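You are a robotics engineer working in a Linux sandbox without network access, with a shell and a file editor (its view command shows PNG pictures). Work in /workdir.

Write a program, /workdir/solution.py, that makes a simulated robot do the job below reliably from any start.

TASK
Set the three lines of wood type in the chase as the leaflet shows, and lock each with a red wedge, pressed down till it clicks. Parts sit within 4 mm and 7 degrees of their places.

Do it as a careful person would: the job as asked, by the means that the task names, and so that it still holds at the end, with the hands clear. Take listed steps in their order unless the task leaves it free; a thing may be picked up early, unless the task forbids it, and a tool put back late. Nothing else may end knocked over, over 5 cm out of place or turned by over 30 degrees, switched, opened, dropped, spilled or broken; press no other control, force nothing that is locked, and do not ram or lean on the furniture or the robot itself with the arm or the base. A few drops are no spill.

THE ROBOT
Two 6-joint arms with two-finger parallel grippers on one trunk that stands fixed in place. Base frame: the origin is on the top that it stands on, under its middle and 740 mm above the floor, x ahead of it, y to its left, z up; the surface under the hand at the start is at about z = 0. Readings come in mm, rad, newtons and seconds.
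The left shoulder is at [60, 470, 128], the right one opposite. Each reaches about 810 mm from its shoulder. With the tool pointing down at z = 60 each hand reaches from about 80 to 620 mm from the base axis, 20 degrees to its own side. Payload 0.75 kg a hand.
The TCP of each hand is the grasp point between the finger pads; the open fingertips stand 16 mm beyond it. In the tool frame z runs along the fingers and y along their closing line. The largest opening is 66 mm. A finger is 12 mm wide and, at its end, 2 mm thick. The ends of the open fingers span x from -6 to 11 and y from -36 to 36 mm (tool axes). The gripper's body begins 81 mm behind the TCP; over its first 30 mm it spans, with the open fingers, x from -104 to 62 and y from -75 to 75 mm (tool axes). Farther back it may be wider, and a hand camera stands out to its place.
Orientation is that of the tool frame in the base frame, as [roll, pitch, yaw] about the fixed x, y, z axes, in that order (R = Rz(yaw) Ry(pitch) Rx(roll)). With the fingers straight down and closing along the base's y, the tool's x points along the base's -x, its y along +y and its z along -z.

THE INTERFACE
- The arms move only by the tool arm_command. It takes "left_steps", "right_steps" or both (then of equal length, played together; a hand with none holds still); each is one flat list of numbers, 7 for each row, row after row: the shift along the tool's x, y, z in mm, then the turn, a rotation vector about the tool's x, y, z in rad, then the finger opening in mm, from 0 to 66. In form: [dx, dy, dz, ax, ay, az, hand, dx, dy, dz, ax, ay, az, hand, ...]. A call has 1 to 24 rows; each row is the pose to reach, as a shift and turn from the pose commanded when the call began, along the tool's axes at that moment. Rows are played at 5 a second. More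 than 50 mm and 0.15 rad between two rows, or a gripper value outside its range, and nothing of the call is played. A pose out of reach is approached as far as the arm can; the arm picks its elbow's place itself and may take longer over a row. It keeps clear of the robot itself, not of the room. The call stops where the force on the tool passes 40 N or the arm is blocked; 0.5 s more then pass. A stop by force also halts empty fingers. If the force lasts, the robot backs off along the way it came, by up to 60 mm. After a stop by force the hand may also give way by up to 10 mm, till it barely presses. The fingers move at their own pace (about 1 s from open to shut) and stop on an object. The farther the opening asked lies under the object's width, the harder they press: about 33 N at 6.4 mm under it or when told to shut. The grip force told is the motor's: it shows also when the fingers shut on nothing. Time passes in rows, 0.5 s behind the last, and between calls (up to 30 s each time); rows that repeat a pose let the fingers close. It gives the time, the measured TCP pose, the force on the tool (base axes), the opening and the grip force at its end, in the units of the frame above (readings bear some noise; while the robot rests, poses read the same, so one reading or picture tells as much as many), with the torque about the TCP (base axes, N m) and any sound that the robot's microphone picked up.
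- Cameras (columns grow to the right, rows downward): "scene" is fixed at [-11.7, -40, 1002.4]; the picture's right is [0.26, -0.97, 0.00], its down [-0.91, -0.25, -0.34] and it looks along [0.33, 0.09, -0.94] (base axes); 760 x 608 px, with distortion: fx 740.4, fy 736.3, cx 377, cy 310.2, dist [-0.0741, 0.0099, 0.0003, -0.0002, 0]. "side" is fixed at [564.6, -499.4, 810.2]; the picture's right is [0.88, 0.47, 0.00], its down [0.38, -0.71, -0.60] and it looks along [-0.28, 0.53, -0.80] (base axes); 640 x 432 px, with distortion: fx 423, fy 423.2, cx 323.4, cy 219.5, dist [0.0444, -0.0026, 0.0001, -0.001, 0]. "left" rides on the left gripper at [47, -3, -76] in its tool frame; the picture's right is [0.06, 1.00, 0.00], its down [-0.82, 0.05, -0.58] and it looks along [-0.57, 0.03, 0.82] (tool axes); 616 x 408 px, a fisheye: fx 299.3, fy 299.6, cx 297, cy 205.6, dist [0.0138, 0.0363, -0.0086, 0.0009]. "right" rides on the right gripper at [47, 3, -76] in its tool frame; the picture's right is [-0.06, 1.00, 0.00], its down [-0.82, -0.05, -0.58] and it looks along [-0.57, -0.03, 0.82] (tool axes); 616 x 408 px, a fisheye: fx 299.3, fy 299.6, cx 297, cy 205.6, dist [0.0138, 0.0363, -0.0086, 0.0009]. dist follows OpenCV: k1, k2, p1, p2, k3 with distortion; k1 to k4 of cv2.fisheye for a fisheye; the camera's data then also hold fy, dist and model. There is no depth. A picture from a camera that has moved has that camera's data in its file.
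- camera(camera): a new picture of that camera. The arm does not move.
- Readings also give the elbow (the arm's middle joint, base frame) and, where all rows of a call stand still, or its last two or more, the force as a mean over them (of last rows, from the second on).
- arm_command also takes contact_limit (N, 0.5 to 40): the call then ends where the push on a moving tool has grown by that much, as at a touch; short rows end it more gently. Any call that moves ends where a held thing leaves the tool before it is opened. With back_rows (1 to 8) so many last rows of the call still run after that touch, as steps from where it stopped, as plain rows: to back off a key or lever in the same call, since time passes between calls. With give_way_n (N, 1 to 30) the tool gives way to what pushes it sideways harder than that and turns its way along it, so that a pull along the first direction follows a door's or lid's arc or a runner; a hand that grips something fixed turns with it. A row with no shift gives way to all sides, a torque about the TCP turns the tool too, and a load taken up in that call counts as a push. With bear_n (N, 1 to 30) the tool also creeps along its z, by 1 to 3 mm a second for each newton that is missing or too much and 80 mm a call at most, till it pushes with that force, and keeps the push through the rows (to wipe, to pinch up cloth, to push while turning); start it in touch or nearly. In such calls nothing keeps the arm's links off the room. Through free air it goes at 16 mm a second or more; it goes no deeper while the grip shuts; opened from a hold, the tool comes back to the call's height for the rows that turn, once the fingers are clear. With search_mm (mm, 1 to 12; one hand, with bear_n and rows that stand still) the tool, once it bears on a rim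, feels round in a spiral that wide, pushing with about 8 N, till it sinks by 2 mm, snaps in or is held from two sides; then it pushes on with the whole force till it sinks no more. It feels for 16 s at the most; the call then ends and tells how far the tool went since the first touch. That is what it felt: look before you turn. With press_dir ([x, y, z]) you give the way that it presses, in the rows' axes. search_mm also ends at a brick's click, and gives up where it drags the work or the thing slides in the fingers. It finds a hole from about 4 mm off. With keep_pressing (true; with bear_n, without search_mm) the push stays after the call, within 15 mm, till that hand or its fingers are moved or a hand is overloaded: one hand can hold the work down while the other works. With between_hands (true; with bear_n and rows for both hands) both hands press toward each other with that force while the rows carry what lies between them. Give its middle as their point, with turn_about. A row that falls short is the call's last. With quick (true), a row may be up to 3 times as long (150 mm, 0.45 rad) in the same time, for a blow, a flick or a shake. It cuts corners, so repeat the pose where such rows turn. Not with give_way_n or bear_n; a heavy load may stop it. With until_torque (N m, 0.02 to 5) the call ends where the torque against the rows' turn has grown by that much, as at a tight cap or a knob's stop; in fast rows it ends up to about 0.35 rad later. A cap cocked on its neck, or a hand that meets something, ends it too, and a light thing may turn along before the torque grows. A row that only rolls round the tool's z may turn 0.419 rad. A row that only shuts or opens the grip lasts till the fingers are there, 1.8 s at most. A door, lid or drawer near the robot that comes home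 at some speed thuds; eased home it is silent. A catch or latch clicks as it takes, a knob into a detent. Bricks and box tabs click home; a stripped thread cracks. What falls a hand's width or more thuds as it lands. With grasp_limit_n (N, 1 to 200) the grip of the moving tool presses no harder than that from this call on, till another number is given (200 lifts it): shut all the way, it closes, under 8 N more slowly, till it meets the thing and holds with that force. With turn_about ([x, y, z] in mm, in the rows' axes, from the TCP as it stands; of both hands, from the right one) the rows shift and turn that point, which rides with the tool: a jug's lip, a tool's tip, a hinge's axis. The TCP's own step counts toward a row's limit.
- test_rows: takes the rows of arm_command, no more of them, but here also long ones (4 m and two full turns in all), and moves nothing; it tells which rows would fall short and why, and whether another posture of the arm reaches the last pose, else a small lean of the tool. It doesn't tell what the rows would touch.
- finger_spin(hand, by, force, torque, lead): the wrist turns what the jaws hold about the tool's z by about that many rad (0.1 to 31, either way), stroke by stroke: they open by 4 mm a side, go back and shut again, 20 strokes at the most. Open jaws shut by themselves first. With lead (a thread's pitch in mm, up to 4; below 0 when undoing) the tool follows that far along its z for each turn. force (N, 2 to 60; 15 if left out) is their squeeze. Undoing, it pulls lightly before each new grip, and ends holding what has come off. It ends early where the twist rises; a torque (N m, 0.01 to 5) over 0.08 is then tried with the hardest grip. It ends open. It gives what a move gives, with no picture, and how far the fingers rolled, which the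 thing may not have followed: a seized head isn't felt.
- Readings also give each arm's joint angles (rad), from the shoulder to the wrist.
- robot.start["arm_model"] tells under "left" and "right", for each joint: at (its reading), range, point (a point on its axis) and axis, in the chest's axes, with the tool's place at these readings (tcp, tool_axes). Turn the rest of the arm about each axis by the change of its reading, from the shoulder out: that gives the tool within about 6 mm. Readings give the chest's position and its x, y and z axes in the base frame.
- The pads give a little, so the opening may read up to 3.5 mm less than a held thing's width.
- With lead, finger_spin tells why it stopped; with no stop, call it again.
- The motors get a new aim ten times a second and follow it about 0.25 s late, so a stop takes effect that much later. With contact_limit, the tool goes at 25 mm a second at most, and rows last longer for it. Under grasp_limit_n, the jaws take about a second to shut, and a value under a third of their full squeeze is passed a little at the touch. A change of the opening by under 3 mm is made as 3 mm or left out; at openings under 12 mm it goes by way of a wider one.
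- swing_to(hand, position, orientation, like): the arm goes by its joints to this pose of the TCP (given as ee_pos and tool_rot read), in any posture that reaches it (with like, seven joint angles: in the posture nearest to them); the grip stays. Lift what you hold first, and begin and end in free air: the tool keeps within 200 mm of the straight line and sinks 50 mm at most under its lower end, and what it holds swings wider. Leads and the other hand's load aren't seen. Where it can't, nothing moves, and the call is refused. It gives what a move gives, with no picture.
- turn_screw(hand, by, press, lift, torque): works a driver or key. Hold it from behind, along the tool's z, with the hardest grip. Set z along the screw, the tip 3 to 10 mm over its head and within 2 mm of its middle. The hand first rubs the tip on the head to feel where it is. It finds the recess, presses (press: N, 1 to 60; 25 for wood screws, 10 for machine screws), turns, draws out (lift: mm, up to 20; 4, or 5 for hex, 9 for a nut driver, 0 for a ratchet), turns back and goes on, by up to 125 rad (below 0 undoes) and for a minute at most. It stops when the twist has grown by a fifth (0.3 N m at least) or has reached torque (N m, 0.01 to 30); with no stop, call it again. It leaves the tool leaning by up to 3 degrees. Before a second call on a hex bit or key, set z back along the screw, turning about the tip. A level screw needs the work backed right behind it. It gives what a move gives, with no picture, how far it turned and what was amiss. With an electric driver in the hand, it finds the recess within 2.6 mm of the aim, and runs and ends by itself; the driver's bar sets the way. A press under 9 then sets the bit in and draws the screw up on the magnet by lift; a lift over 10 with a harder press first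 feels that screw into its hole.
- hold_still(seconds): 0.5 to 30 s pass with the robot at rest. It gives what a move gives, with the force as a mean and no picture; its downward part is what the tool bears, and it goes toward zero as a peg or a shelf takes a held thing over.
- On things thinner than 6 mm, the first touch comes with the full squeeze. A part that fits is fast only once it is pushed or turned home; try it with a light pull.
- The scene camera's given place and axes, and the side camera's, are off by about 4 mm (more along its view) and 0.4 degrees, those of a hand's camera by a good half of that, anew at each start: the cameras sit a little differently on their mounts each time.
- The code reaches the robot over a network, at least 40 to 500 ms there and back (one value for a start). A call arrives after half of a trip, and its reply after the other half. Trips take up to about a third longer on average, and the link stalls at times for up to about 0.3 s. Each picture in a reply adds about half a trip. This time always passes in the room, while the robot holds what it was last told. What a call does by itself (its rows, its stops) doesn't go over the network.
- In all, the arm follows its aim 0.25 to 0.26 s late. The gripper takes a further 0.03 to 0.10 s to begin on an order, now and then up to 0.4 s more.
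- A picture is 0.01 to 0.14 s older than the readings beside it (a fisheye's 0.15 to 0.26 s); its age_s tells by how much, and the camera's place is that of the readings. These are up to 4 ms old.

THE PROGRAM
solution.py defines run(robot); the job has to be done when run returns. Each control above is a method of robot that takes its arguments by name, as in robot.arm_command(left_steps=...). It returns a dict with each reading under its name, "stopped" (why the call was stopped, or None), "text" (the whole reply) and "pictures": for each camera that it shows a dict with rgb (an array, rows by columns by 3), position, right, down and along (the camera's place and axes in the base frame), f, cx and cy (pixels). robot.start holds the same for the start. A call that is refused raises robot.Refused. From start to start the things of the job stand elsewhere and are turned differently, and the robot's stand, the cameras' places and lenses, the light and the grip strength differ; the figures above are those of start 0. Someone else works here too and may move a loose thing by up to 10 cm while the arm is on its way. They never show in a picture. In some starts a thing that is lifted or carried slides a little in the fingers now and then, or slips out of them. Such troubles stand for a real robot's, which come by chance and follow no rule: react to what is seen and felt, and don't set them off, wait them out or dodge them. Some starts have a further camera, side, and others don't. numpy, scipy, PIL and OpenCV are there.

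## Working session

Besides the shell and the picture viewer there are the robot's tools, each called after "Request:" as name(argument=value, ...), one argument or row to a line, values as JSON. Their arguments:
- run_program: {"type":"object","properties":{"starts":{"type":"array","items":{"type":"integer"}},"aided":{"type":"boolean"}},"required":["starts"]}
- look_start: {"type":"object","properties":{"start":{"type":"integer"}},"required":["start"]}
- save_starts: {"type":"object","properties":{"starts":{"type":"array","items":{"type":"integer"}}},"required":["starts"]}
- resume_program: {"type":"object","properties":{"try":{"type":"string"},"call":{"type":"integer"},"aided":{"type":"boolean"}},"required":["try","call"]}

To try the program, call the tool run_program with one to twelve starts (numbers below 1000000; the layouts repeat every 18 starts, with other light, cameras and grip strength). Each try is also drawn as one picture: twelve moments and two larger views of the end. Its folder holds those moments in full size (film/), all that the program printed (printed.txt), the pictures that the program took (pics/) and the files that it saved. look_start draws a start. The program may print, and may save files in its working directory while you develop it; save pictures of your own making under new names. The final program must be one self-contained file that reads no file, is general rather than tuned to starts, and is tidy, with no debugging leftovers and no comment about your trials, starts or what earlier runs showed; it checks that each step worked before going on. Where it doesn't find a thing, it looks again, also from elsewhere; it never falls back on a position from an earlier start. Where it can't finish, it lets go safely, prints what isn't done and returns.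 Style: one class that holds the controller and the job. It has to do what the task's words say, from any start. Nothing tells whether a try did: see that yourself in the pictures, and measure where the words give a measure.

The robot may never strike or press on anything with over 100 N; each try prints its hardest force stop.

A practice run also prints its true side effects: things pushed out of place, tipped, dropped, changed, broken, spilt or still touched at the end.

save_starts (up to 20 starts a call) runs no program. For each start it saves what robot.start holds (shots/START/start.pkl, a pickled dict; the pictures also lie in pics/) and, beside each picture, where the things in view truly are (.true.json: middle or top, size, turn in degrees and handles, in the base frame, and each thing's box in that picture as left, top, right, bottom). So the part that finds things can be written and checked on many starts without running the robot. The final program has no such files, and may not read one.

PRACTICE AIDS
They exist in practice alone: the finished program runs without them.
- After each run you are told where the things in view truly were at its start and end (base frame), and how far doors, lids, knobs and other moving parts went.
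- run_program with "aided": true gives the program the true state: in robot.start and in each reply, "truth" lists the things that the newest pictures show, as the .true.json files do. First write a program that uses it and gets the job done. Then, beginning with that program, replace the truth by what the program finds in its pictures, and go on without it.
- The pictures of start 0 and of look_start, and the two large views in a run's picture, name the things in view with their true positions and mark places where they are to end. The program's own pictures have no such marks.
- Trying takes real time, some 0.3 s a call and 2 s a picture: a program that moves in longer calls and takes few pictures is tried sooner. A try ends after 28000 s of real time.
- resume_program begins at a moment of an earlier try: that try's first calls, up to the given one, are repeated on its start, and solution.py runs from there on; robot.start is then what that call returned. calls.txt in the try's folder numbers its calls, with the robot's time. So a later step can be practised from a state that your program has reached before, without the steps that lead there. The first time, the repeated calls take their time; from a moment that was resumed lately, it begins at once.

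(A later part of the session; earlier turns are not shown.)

```bash
cd /workdir && ls && cat mk.sh res.sh && wc -l parts/*
```

```text
__pycache__
ba0.py
ba1.py
chase0.py
chase1.py
ck.py
dbg.py
devlib.py
ed.py
f0.py
f1.py
fake.py
fr.py
fr2.py
fr3.py
gd.py
gd2.py
glyph.py
ident.py
ident2.py
kin.py
mk.sh
mont.py
ov.py
parts
pics
pics.py
plot.py
pnp.py
replay.py
res.sh
runs
shots
solution.py
src.py
start0
t1.py
t10.py
t11.py
t2.py
t3.py
t4.py
t5.py
t6.py
t7.py
t8.py
t9.py
tmp
vis.py
w0.py
w1.py
#!/bin/sh
# usage: mk.sh [extra python line]
cd /workdir; cat parts/a_head.py parts/b_class.py > src.py; cat src.py parts/z_dev.py > solution.py; echo "$1" >> solution.py; python3 -m py_compile solution.py
#!/bin/sh
# res.sh RUN N [extra line]: solution.py that continues from checkpoint tmp/ck/RUN_N.pkl
cd /workdir; ./mk.sh "$3"; python3 -c "
import base64,zlib
print('RESUME=%r'%base64.b64encode(zlib.compress(open('tmp/ck/$1_$2.pkl','rb').read())))" >> solution.py; ls -la solution.py
  528 parts/a_head.py
  932 parts/b_class.py
   88 parts/z_dev.py
 1548 total
```

```bash
cd /workdir && cat parts/a_head.py
```

```text
"""Sets three lines of wood type in a chase and locks each line with a wedge.

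One Kalman filter holds the errors of the arms and cameras and the pose of every part. Each picture
updates it from the letter faces, the chase's edges, the wedges' outlines and the fingertips.
Lengths are in mm, angles in rad, and poses are 4 x 4 matrices.
"""
import itertools
from types import SimpleNamespace as Record

import cv2
import numpy as np
from numpy.linalg import inv, norm
from scipy.linalg import block_diag
from scipy.ndimage import gaussian_filter1d
from scipy.optimize import least_squares
from scipy.spatial.transform import Rotation

X, Y, Z = 0, 1, 2
EYE = np.eye(4)

# The leaflet: each line from the closed end of its channel to the red end.
LINES = (("T", "E", "A", "R", "leaf"), ("flower", "G", "L", "U", "E"), ("C", "R", "E", "A", "T", "E"))
GLYPHS = ("T", "E", "A", "R", "G", "L", "U", "C", "F", "P", "leaf", "flower")
FACE, RELIEF = 10.75, 1.5       # the raised letter: its mean height over the block's middle, and its depth
WEDGE = (15.8, 29.5, 20.6)
WEDGE_TIP, WEDGE_TAPER = 8.1, 6.5

# The chase. Its x axis points from the red end to the closed end.
PITCH, HALF_WIDTH, HALF_LENGTH, FLOOR, WALL, RED_FROM = 49.3, 15.74, 75.08, 5.0, 14.0, -59.1
OUTER, OUTER_TOP, CHAMFER = (87.0, 77.0), 12.0, (1.6, 2.0)
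BOARD = 6.0                     # thickness of the boards that the parts lie on
SKYLINE = 30.0                  # height of the tallest part
LEAFLET_FOOT, LEAFLET_SLOPE, LEAFLET_HALF = 500.0, 0.72, 330.0

# The robot.
UPPER_ARM, FOREARM, HAND = 305.94, 300.0, 200.0
JOINT_LOW = np.array([-2.6, -1.45, 0.33, -2.7, 0.35, -2.8])
JOINT_HIGH = np.array([2.6, 1.33, 2.75, 2.7, 2.1, 2.8])
TIP, PAD, WIDE = 16.0, 3.0, 66.0
TIP_CORNERS = np.array([[-2.0, 0, TIP], [8.0, 0, TIP]])
BODY_LOW, BODY_HIGH = np.array([-104.0, -75, -160]), np.array([62.0, 75, -81])
BODY_CORNERS = np.array(list(itertools.product(*zip(BODY_LOW, BODY_HIGH)))
                        + list(itertools.product((-45, 45), (-45, 45), (-240,))))

# Colour contrasts on which edges are looked for.
BRIGHT_FLOOR, OUTSIDE, RED_FLOOR, RED_PART, NOT_FINGER = range(5)


# ---------------------------------------------------------------------------------------- geometry

def pose(turn, place):
    result = np.eye(4)
    result[:3, :3], result[:3, 3] = turn, place
    return result


def shift(x, y, z):
    return pose(EYE[:3, :3], (x, y, z))


def spin(axis, angle):
    i, j = (axis + 1) % 3, (axis + 2) % 3
    result = np.eye(4)
    result[i, i] = result[j, j] = np.cos(angle)
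    result[j, i], result[i, j] = np.sin(angle), -np.sin(angle)
    return result


def flat(x, y, z, yaw):
    return shift(x, y, z) @ spin(Z, yaw)


def nudge(twist):
    """The pose for a shift and a rotation vector."""
    return pose(cv2.Rodrigues(np.array(twist[3:], float))[0], twist[:3])


def twist_of(frame):
    return np.r_[frame[:3, 3], Rotation.from_matrix(frame[:3, :3]).as_rotvec()]


def apply(frame, points):
    return np.asarray(points, float) @ frame[:3, :3].T + frame[:3, 3]


def adjoint(frame):
    result = np.zeros((6, 6))
    result[:3, :3] = result[3:, 3:] = frame[:3, :3]
    result[:3, 3:] = np.cross(frame[:3, 3], frame[:3, :3].T).T
    return result


def unit(vectors):
    return vectors / (norm(vectors, axis=-1, keepdims=True) + 1e-12)


def raised(frame, height):
    return shift(0, 0, height) @ frame


def heading(frame):
    """The yaw of a part, taken from its y axis, which stays level when the part is rolled over."""
    return np.arctan2(-frame[X, Y], frame[Y, Y])


def size_of(kind):
    return np.array(WEDGE if kind == "wedge" else (22.0 if len(kind) == 1 else 44.0, 30.0, 23.0))


def corners_of(kind):
    if kind != "wedge":
        return np.array(list(itertools.product((-0.5, 0.5), repeat=3))) * size_of(kind)
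    thick, long, high = np.array(WEDGE) / 2
    profile = ((thick, high), (thick, WEDGE_TAPER - high), (WEDGE_TIP / 2, -high))
    return np.array([(side * x, y, z) for side in (-1, 1) for y in (-long, long) for x, z in profile])


def underside(kind, frame):
    return apply(frame, corners_of(kind))[:, Z].min()


def resting(kind, frame, level):
    """The pose moved up or down till the part stands on that level."""
    return raised(frame, level - underside(kind, frame))


# ---------------------------------------------------------------------------------------- the arms

def forward(q):
    """The tool's pose from the shoulder."""
    wrist = spin(Z, q[0]) @ spin(Y, q[1]) @ shift(0, 0, UPPER_ARM) @ spin(Y, q[2]) @ shift(0, 0, FOREARM)
    return wrist @ spin(Z, q[3]) @ spin(Y, q[4]) @ spin(Z, q[5]) @ shift(0, 0, HAND)


def inverse(tool, least_bend=0.0):
    """The joint angles for a pose; one that is too far is approached with the elbow at least_bend."""
    x, y, z = tool[:3, 3] - HAND * tool[:3, Z]
    cosine = (x * x + y * y + z * z - UPPER_ARM ** 2 - FOREARM ** 2) / (2 * UPPER_ARM * FOREARM)
    bend = max(np.arccos(np.clip(cosine, -1, 1)), least_bend)
    swing = np.arctan2(y, x)
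    lift = np.arctan2(np.hypot(x, y), z) - np.arctan2(FOREARM * np.sin(bend), UPPER_ARM + FOREARM * np.cos(bend))
    rest = (spin(Z, swing) @ spin(Y, lift + bend)).T @ tool
    return np.array([swing, lift, bend, np.arctan2(rest[1, 2], rest[0, 2]),
                     np.arccos(np.clip(rest[2, 2], -1, 1)), np.arctan2(rest[2, 1], -rest[2, 0])])


def levers(q):
    """How far the upper arm, the forearm and the hand each stand out sideways, in metres."""
    return np.array([UPPER_ARM * np.sin(q[1]), FOREARM * np.sin(q[1] + q[2]),
                     HAND * np.sin(q[1] + q[2] + q[4]) * np.cos(q[3])]) / 1000


def joint_errors(q):
    """The matrix that maps 6 offsets, 6 gains and 3 sags under gravity to the joints' true errors."""
    sag = np.zeros((6, 3))
    sag[[4, 2, 1], [0, 1, 2]] = np.cumsum(levers(q)[::-1] * (2.9, 15.7, 26.5))
    return np.c_[np.eye(6), np.diag(q - (0, 0.6, 1.1, 0, 1.4, 0)), sag]


def friction(q):
    """Middle and half width of the band in which a joint's command lies without moving the joint."""
    upper, fore, hand = levers(q)
    load = upper + 0.45 * fore - 0.3
    return (np.array([0, -4.5 - 47 * load, 7.5 - 42.6 * fore, 0, -4.7 * hand, 0]) / 1000,
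            np.array([2.6, max(19 + 40 * load, 8), 7.1, 1.9, 2.8, 3.1]) / 1000)


def hand_depth(points, opening):
    """How deep points in the tool frame lie in the fingers or the gripper's body; below 0 outside."""
    x, y, back = points[:, X], abs(points[:, Y]) - opening / 2, TIP - points[:, Z]
    finger = np.min([back, 100 - back, y, 1.8 + 0.45 * back - y, x + 2 + 0.37 * back, 8 + 0.2 * back - x], axis=0)
    return np.maximum(finger, np.minimum(points - BODY_LOW, BODY_HIGH - points).min(axis=1))


def room_depth(tool):
    """How far the gripper's body reaches into the table, the leaflet, the mast or what lies at the sides."""
    x, y, z = apply(tool, BODY_CORNERS).T
    table = np.where(abs(y) > 450, 45, BOARD + 6) - z
    leaflet = np.minimum((x - LEAFLET_FOOT - LEAFLET_SLOPE * z) * 0.8, LEAFLET_HALF - abs(y))
    mast = apply(inv(tool), [(0, 0, height) for height in range(0, 420, 30)])
    beside_mast = norm(mast - np.clip(mast, BODY_LOW - (0, 0, 80), BODY_HIGH + (0, 0, 40)), axis=1)
    return max(table.max(), leaflet.max(), 60 - beside_mast.min())


# ---------------------------------------------------------------------------------------- pictures

def make_view(picture):
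    image = np.asarray(picture["rgb"], np.float32)
    focal, centre = np.array([picture["f"], picture.get("fy", picture["f"])]), (picture["cx"], picture["cy"])
    axes = Rotation.from_matrix(np.array([picture["right"], picture["down"], picture["along"]]).T)
    red, green, blue = np.moveaxis(image, -1, 0)
    view = Record(image=image, wood=np.log(red + 10) + (red - blue) / (red + blue + 20),
                  focal=focal, centre=np.array(centre),
                  dist=np.array(picture.get("dist", np.zeros(5)), float), fisheye=picture.get("model") == "fisheye",
                  stated=pose(axes.as_matrix(), picture["position"]), blind=np.zeros(image.shape[:2], np.uint8))
    if view.fisheye:
        rows, columns = np.indices(view.blind.shape)
        view.blind[np.hypot(columns - centre[0], rows - centre[1]) > 1.1 * focal[0]] = 1
    return view


def project(view, frame, points):
    """The pixels of points that are given in a frame whose pose is seen from the camera."""
    points, k = apply(frame, points), view.dist
    if view.fisheye:
        radius = np.hypot(points[..., 0], points[..., 1]) + 1e-9
        angle = np.minimum(np.arctan2(radius, points[..., 2]), 1.5)
        bent = angle * np.polyval([k[3], k[2], k[1], k[0], 1], angle ** 2)
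        return points[..., :2] * (bent / radius)[..., None] * view.focal + view.centre
    x, y = points[..., 0] / points[..., 2], points[..., 1] / points[..., 2]
    square = x * x + y * y
    gain = np.polyval([k[4], k[1], k[0], 1], square)
    return np.stack([x * gain + 2 * k[2] * x * y + k[3] * (square + 2 * x * x),
                     y * gain + k[2] * (square + 2 * y * y) + 2 * k[3] * x * y], -1) * view.focal + view.centre


def unproject(view, camera, pixels, height):
    """The points at that height which the pixels show."""
    lens = np.array([[view.focal[0], 0, view.centre[0]], [0, view.focal[1], view.centre[1]], [0, 0, 1]])
    undistort = cv2.fisheye.undistortPoints if view.fisheye else cv2.undistortPoints
    rays = undistort(np.array(pixels, float).reshape(-1, 1, 2), lens, view.dist)[:, 0]
    rays = np.c_[rays, np.ones(len(rays))] @ camera[:3, :3].T
    return camera[:3, 3] + rays * ((height - camera[Z, 3]) / np.minimum(rays[:, Z], -1e-3))[:, None]


def sample(image, pixels):
    grid = pixels.reshape(len(pixels), -1, 2).astype(np.float32)
    values = cv2.remap(image, grid, None, cv2.INTER_LINEAR, borderMode=cv2.BORDER_REPLICATE)
    return values.reshape(pixels.shape[:-1] + image.shape[2:])


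def is_blind(view, pixels):
    grid = pixels.reshape(len(pixels), -1, 2).astype(np.float32)
    return cv2.remap(view.blind, grid, None, cv2.INTER_NEAREST, borderValue=1).reshape(pixels.shape[:-1]) > 0


def raster(width, height, density):
    """Points of a rectangle in the xy plane, row by row, as in a picture taken from above."""
    x, y = np.meshgrid((np.arange(round(width * density)) + 0.5) / density - width / 2,
                       height / 2 - (np.arange(round(height * density)) + 0.5) / density)
    return np.stack([x, y, 0 * x], -1)


def pixels_per_mm(view, frame):
    pixels = project(view, frame, [(0, 0, 0), (1, 0, 0), (0, 1, 0)])
    return np.sqrt(abs(np.linalg.det(pixels[1:] - pixels[0])))


def contrasts(colours):
    red, green, blue = np.moveaxis(colours, -1, 0)
    total = red + green + blue
    return np.stack([0.3 * green + 0.7 * blue, 1.8 * green - 0.8 * red, red - green,
                     200 * (red - 2 * green + blue) / (total + 20), 40 * np.log(total + 30)])


def find_edges(view, frame, edges, reach):
    """Looks across each model edge for a rise in its contrast. Gives which were found, where, and normals."""
    points, along, rising, contrast = edges[:, :3], edges[:, 3:6], edges[:, 6:9], edges[:, 9].astype(int)
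    pixels = project(view, frame, points)
    tangents = unit(project(view, frame, points + along) - pixels)
    normals = tangents[:, ::-1] * (1, -1)
    normals *= np.sign(((project(view, frame, points + rising) - pixels) * normals).sum(1))[:, None]
    steps = np.arange(-reach - 2, reach + 2.1, 0.5)
    across = pixels[:, None] + steps[:, None] * normals[:, None]
    strips = across[:, None] + np.arange(-2, 3)[:, None, None] * tangents[:, None, None]
    rows = np.arange(len(edges))
    profiles = contrasts(sample(view.image, strips).mean(1))[contrast, rows]
    slopes = 2 * gaussian_filter1d(profiles, 1.5, axis=1, order=1)
    best = slopes[:, 4:-4].argmax(1) + 4
    before, peak, after = (slopes[rows, best + step] for step in (-1, 0, 1))
    offsets = steps[best] + 0.25 * (before - after) / np.minimum(before - 2 * peak + after, -1e-6)
    found = (peak >= before) & (peak >= after) & (peak > 2.5)
    found &= (contrast == NOT_FINGER) | ~is_blind(view, across).any(1)
    return found, pixels + offsets[:, None] * normals, normals


def edge_rows(start, end, count, rising, contrast):
    start, end = np.array(start, float), np.array(end, float)
    return [np.r_[start + (end - start) * share, unit(end - start), rising, contrast]
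            for share in (np.arange(count) + 0.5) / count]


def chase_edges(eye):
    """The chase's edges that show steeply enough from a point in its frame."""
    def rim(axis, at, side, top):
        profile = ((at, FLOOR), (at, top - CHAMFER[1]), (at + side * CHAMFER[0], top))
        return min(profile, key=lambda p: side * (p[0] - eye[axis]) / (eye[Z] - p[1]))

    rows = []
    for line, side in itertools.product((-1, 0, 1), (-1, 1)):
        middle = line * PITCH
        y, z = rim(Y, middle + side * HALF_WIDTH, side, OUTER_TOP if line == side else WALL)
        rows += edge_rows((-55, y, z), (68, y, z), 20, (0, -side, 0), BRIGHT_FLOOR)
        x, z = rim(X, side * HALF_LENGTH, side, OUTER_TOP)
        rows += edge_rows((x, middle - 10, z), (x, middle + 10, z), 6, (-side, 0, 0),
                          BRIGHT_FLOOR if side > 0 else RED_FLOOR)
        rows += edge_rows((RED_FROM, middle, FLOOR), (RED_FROM, middle + side * 10, FLOOR), 3, (1, 0, 0), BRIGHT_FLOOR)
    for side in (-1, 1):
        x, y = side * np.array(OUTER)
        z = 0 if side * eye[Y] > OUTER[Y] else OUTER_TOP
        rows += edge_rows((-82, y, z), (82, y, z), 21, (0, side, 0), OUTSIDE)
        z = 0 if side * eye[X] > OUTER[X] else OUTER_TOP
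        rows += edge_rows((x, -72, z), (x, 72, z), 21, (side, 0, 0), OUTSIDE)
    rows = np.array(rows)
    return rows[unit(eye - rows[:, :3])[:, Z] > 0.55]


def finger_edges(opening):
    rows = []
    for side in (-1, 1):
        def at(x, y, z):
            return x, side * (opening / 2 + y), z
        rows += edge_rows(at(-0.5, -0.05, TIP), at(6.5, -0.05, TIP), 4, (0, -side, 0), NOT_FINGER)
        rows += edge_rows(at(-2.7, 0.17, 13.8), at(-15.09, 3.63, -20), 8, (0, -side, 0), NOT_FINGER)
        rows += edge_rows(at(8.2, 2.33, 14.8), at(11.9, 10.7, -4), 8, (1, 0, 0), NOT_FINGER)
    return np.array(rows)


def mask_fingers(view, tool, opening):
    outline = np.array([(8, 0, TIP), (8, 1.8, TIP), (18, 24.5, -35), (20, 140, -35), (-90, 140, -70),
                        (-90, 14, -70), (-33, 8.5, -70), (-2, 0, TIP), (8, 0, TIP)]) + (0, opening / 2, 0)
    outline = np.concatenate([np.linspace(a, b, 8) for a, b in zip(outline, outline[1:])])
    mask = np.zeros_like(view.blind)
    for side in (-1, 1):
        cv2.fillPoly(mask, [project(view, tool, outline * (1, side, 1)).round().astype(np.int32)], 1)
    view.blind |= cv2.dilate(mask, np.ones((5, 5), np.uint8))


def silhouette(view, frame, corners):
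    """The corners that bound a convex part in the picture, in turn, and their pixels."""
    pixels = project(view, frame, corners)
    order = cv2.convexHull(pixels.astype(np.float32), returnPoints=False)[:, 0]
    return corners[order], pixels[order]


def wedge_edges(view, frame):
    corners, pixels = silhouette(view, frame, corners_of("wedge"))
    rows = []
    for i in range(len(corners)):
        start, end = corners[i - 1], corners[i]
        length = norm(pixels[i] - pixels[i - 1])
        if length > 8:
            trim = (end - start) * 2 / length
            rows += edge_rows(start + trim, end - trim, int(length / 6), -unit(start + end), RED_PART)
    return np.array(rows).reshape(-1, 10)


def red_outlines(view):
    """The outlines of the red patches in a picture, without the pixels next to the fingers or the border."""
    colours = cv2.GaussianBlur(view.image, (0, 0), 0.7)
    red, green, blue = np.moveaxis(colours, -1, 0)
    core = (red > 1.9 * green) & (red > 45) & (green - blue < 0.15 * red)
    mask = ((contrasts(colours)[RED_PART] > 32) & (view.blind == 0)).astype(np.uint8)
    mask = cv2.morphologyEx(mask, cv2.MORPH_OPEN, np.ones((3, 3), np.uint8))
    near_blind = cv2.dilate(view.blind, np.ones((5, 5), np.uint8), borderValue=1) > 0
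    outlines = []
    for contour in cv2.findContours(mask, cv2.RETR_EXTERNAL, cv2.CHAIN_APPROX_NONE)[0]:
        inside = cv2.drawContours(np.zeros_like(mask), [contour], 0, 1, -1) > 0
        pixels = contour[:, 0]
        free = ~near_blind[pixels[:, 1], pixels[:, 0]]
        if inside.sum() > 60 and core[inside].mean() > 0.4 and free.mean() > 0.8:
            outlines.append(Record(pixels=pixels[free][::2].astype(float), area=inside.sum(),
                                   middle=np.argwhere(inside).mean(0)[::-1]))
    return outlines


def outline_misfit(view, frame, pixels):
    """How far each pixel lies outside the silhouette of a wedge."""
    hull = silhouette(view, frame, corners_of("wedge"))[1]
    normals = unit(hull - np.roll(hull, 1, 0))[:, ::-1] * (1, -1)
    return ((pixels[:, None] - hull) * normals).sum(2).max(1) + 0.5


def fit_wedge(sightings, middle, yaw):
    """Tries each way that a wedge can rest against its outlines. Gives misfit and pose, the best first."""
    def misfit(values, rest):
        frame = flat(*values[:4]) @ rest
        slips = values[4:].reshape(-1, 2)
        parts = [outline_misfit(view, inv(camera) @ frame, pixels + slip)
                 for (view, camera, pixels), slip in zip(sightings, slips)]
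        return np.concatenate(parts + [slips.ravel(), [(values[2] - BOARD / 2) / 2]])

    fits = []
    for turn, roll in ((0, 0), (0, 1), (2, 1), (0, 2), (1, 0), (1, 1), (3, 1)):
        rest = resting("wedge", spin(Y, roll * np.pi / 2), 0)
        start = np.r_[middle[:2], BOARD / 2, yaw + turn * np.pi / 2, np.zeros(2 * len(sightings))]
        fit = least_squares(misfit, start, args=(rest,), loss="soft_l1", x_scale="jac", max_nfev=10)
        fits.append((fit.cost / len(fit.fun), flat(*fit.x[:4]) @ rest))
    return sorted(fits, key=lambda fit: fit[0])


def draw_glyph(kind, density=8):
    """The raised face of a block, seen from above and so mirrored, as 1 on 0."""
    def arc(x, y, rx, ry, start, end):
        angles = np.radians(np.linspace(start, end, 24))
        return list(zip(x + rx * np.cos(angles), y + ry * np.sin(angles)))

    def fill(points, value=1):
        pixels = np.array(points) * (density, -density) + np.array(image.shape[::-1]) / 2 - 0.5
        cv2.fillPoly(image, [(pixels * 16).round().astype(np.int32)], value, 8, 4)

    def stroke(points, width, value=1):
        points = np.array(points, float)
        side = unit(np.gradient(points, axis=0))[:, ::-1] * (width / 2, -width / 2)
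        fill(np.r_[points + side, (points - side)[::-1]], value)

    image = np.zeros((30 * density, int(size_of(kind)[X]) * density), np.uint8)
    stem, bar = [(6, -12), (6, 12)], [(-5.5, 0), (8, 0)]
    head, foot = [(-8, 10), (8, 10)], [(-8, -10), (8, -10)]
    bowl = [(8, 10)] + arc(-0.5, 4.5, 5.5, 5.5, 90, 270) + [(8, -1)]
    letters = {"T": [head, [(0, -12), (0, 12)]], "E": [stem, head, bar, foot], "F": [stem, head, bar],
               "L": [stem, foot], "P": [stem, bowl], "R": [stem, bowl, [(-0.5, -1), (-6, -12)]],
               "A": [[(-6, -12), (-0.5, 12)], [(6, -12), (0.5, 12)], [(-4, -4.5), (4, -4.5)]],
               "U": [[(-6, 12)] + arc(0, -4, 6, 6, 180, 360) + [(6, 12)]], "C": [arc(0, 0, 6.3, 10, 145, -145)],
               "G": [arc(0, 0, 6.3, 10, 145, -175), [(-8.2, -1.5), (0.6, -1.5)]]}
    if kind == "leaf":
        share = np.linspace(0, 0.999, 40)
        rim = np.c_[33 * share - 19.3, 10.2 * np.sin(np.pi * share ** 1.15) ** 0.72]
        fill(np.r_[rim, rim[::-1] * (1, -1)])
        stroke([(13, 0), (19, 0)], 2)
    elif kind == "flower":
        for x in (-10, 10):
            for angle in np.arange(6) * np.pi / 3:
                fill(arc(x + 5.6 * np.sin(angle), 5.6 * np.cos(angle), 3.3, 3.3, 0, 360))
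            fill(arc(x, 0, 5, 5, 0, 360))
            fill(arc(x, 0, 2.4, 2.4, 0, 360), 0)
    else:
        for points in letters[kind]:
            stroke(points, 4.2)
    return image.astype(np.float32)


def glyph_template(kind, density, blur, parallax=(0, 0)):
    """How dark a face looks; parallax is how far its top seems shifted, which bares the letter's walls."""
    face = FACES[kind]
    layers = [cv2.warpAffine(face, np.float32([[1, 0, 8 * share * parallax[X]], [0, 1, -8 * share * parallax[Y]]]),
                             face.shape[::-1]) for share in (1, 0, -1)]
    dark = 1.3 * np.max(layers, axis=0) - 0.3 * layers[0]
    return cv2.resize(cv2.GaussianBlur(dark, (0, 0), 8 * blur), None, fx=density / 8, fy=density / 8,
                      interpolation=cv2.INTER_AREA)


FACES = {kind: draw_glyph(kind) for kind in GLYPHS}
COARSE_FACES = {kind: -glyph_template(kind, 1, 0.7)[1:-1, 1:-1] for kind in GLYPHS}


def search_glyphs(view, face, kinds, reach, angles):
    """Matches the faces of these kinds round a pose. Gives score, kind and pose of each, the best first."""
    span = int(max(size_of(kind)[X] for kind in kinds))
    grid = raster(span - 2 + 2 * reach, 28 + 2 * reach, 1)
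    best = {kind: (-1.0, kind, face) for kind in kinds}
    for angle in angles:
        turned = face @ spin(Z, angle)
        patch = sample(view.wood, project(view, turned, grid))
        for kind in kinds:
            trim = (span - int(size_of(kind)[X])) // 2
            scores = cv2.matchTemplate(patch[:, trim:patch.shape[1] - trim], COARSE_FACES[kind], cv2.TM_CCOEFF_NORMED)
            _, score, _, (column, row) = cv2.minMaxLoc(scores)
            if score > best[kind][0]:
                best[kind] = score, kind, turned @ shift(column - reach, reach - row, 0)
    return sorted(best.values(), key=lambda match: -match[0])


def align_glyph(view, face, kind):
    """Warps a face onto the picture. Gives the score, four marks on it, their pixels and their weights."""
    width = size_of(kind)[X]
    grid = raster(width, 30, 2)
    eye, scale = inv(face)[:3, 3], pixels_per_mm(view, face)
    parallax = -RELIEF / 2 * eye[:2] / eye[Z]
    used = (abs(grid[..., :2] + parallax) < (width / 2 - 1, 14)).all(-1)
    template = glyph_template(kind, 2, np.hypot(1 / scale, 0.3), parallax)
    dy, dx = np.gradient(template, -0.5, 0.5)
    dxx, dyy = np.gradient(dx, 0.5, axis=1)[used], np.gradient(dy, -0.5, axis=0)[used]
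    grid, ink, dx, dy = grid[used], template[used], dx[used], dy[used]
    x, y = grid[:, X], grid[:, Y]
    shading = np.c_[0 * x + 1, x, y, x * x, x * y, y * y]
    basis = np.c_[dx, dx * x, dx * y, dy, dy * x, dy * y, ink, ink * x, ink * y, dxx, dyy, np.hypot(dx, dy), shading]
    solver = inv(basis.T @ basis + np.diag(np.r_[0, 100, 100, 0, 100, 100, np.zeros(12)])) @ basis.T
    warped = face.copy()
    for _ in range(6):
        seen = sample(view.wood, project(view, warped, grid))
        weights = solver @ seen
        contrast = max(-weights[6], 0.05)
        step = np.clip(weights[:6] / contrast, *np.outer((-1, 1), (1.5, 0.08, 0.08) * 2)).reshape(2, 3)
        warped[:, [3, X, Y]] += warped[:, :2] @ step
    stretch = np.linalg.svd((inv(face) @ warped)[:2, :2], compute_uv=False)
    evened = np.c_[seen, ink] - shading @ np.linalg.lstsq(shading, np.c_[seen, ink], rcond=None)[0]
    score = -np.corrcoef(evened.T)[0, 1] if abs(stretch - 1).max() < 0.22 and contrast > 0.2 else 0.0
    marks = np.array([(8.0, 0, 0), (-8, 0, 0), (0, 8, 0), (0, -8, 0)])
    pixels = project(view, warped, marks)
    to_plane = inv(np.c_[pixels[0] - pixels[1], pixels[2] - pixels[3]] / 16)
    to_warp = np.einsum("im,ak->aimk", np.linalg.pinv(np.c_[np.ones(4), marks[:, :2]]), to_plane).reshape(6, 8)
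    noise = np.std(seen - basis @ weights) / contrast * np.hypot(5, 6 / scale) + 0.05
    spread = noise ** 2 * (solver @ solver.T)[:6, :6] + np.diag(np.square((0.15, 0.04, 0.01, 0.15, 0.01, 0.04)))
    return Record(score=score, points=marks + (0, 0, FACE), pixels=pixels,
                  weights=inv(np.linalg.cholesky(spread)) @ to_warp)


def dark_spots(view, plane, width):
    """Places in a plane where something dark lies on wood."""
    grid = raster(width, width, 0.5)
    pixels = project(view, plane, grid)
    colours = sample(view.image, pixels)
    ground = cv2.morphologyEx(colours, cv2.MORPH_CLOSE, np.ones((11, 11), np.uint8))
    wood = (colours[..., 0] > 1.05 * colours[..., 1]) & (colours[..., 0] > 1.25 * colours[..., 2])
    dark = (colours[..., 0] < 0.65 * ground[..., 0]) & ~is_blind(view, pixels)
    ink, around = (cv2.GaussianBlur(mask.astype(np.float32), (0, 0), 3) for mask in (dark, wood & ~dark))
    peaks = (ink == cv2.dilate(ink, np.ones((7, 7), np.uint8))) & (ink > 0.18) & (around > 0.06)
    return grid[peaks][np.argsort(-ink[peaks])]


def search_chase(view, plane, reach, angles):
    """Matches the chase's pattern of red and brown round a pose. Gives the score and the pose."""
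    x, y, _ = np.moveaxis(raster(168, 148, 0.25), -1, 0)
    channel = abs((y + PITCH / 2) % PITCH - PITCH / 2) < HALF_WIDTH
    inside = (abs(x) < HALF_LENGTH) & (abs(y) < PITCH + HALF_WIDTH)
    pattern = cv2.GaussianBlur(np.float32(inside * np.where(channel, x < RED_FROM, 0.45)), (0, 0), 0.7)
    red, green, blue = np.moveaxis(cv2.GaussianBlur(view.image, (0, 0), 1.5), -1, 0)
    redness = (red - green) / (red + green + blue + 30) * (view.blind == 0)
    grid, best = raster(168 + 2 * reach, 148 + 2 * reach, 0.25), (-1.0, plane)
    for angle in angles:
        turned = plane @ spin(Z, angle)
        scores = cv2.matchTemplate(sample(redness, project(view, turned, grid)), pattern, cv2.TM_CCOEFF_NORMED)
        _, score, _, (column, row) = cv2.minMaxLoc(scores)
        if score > best[0]:
            best = score, turned @ shift(4 * column - reach, reach - 4 * row, 0)
    return best
```

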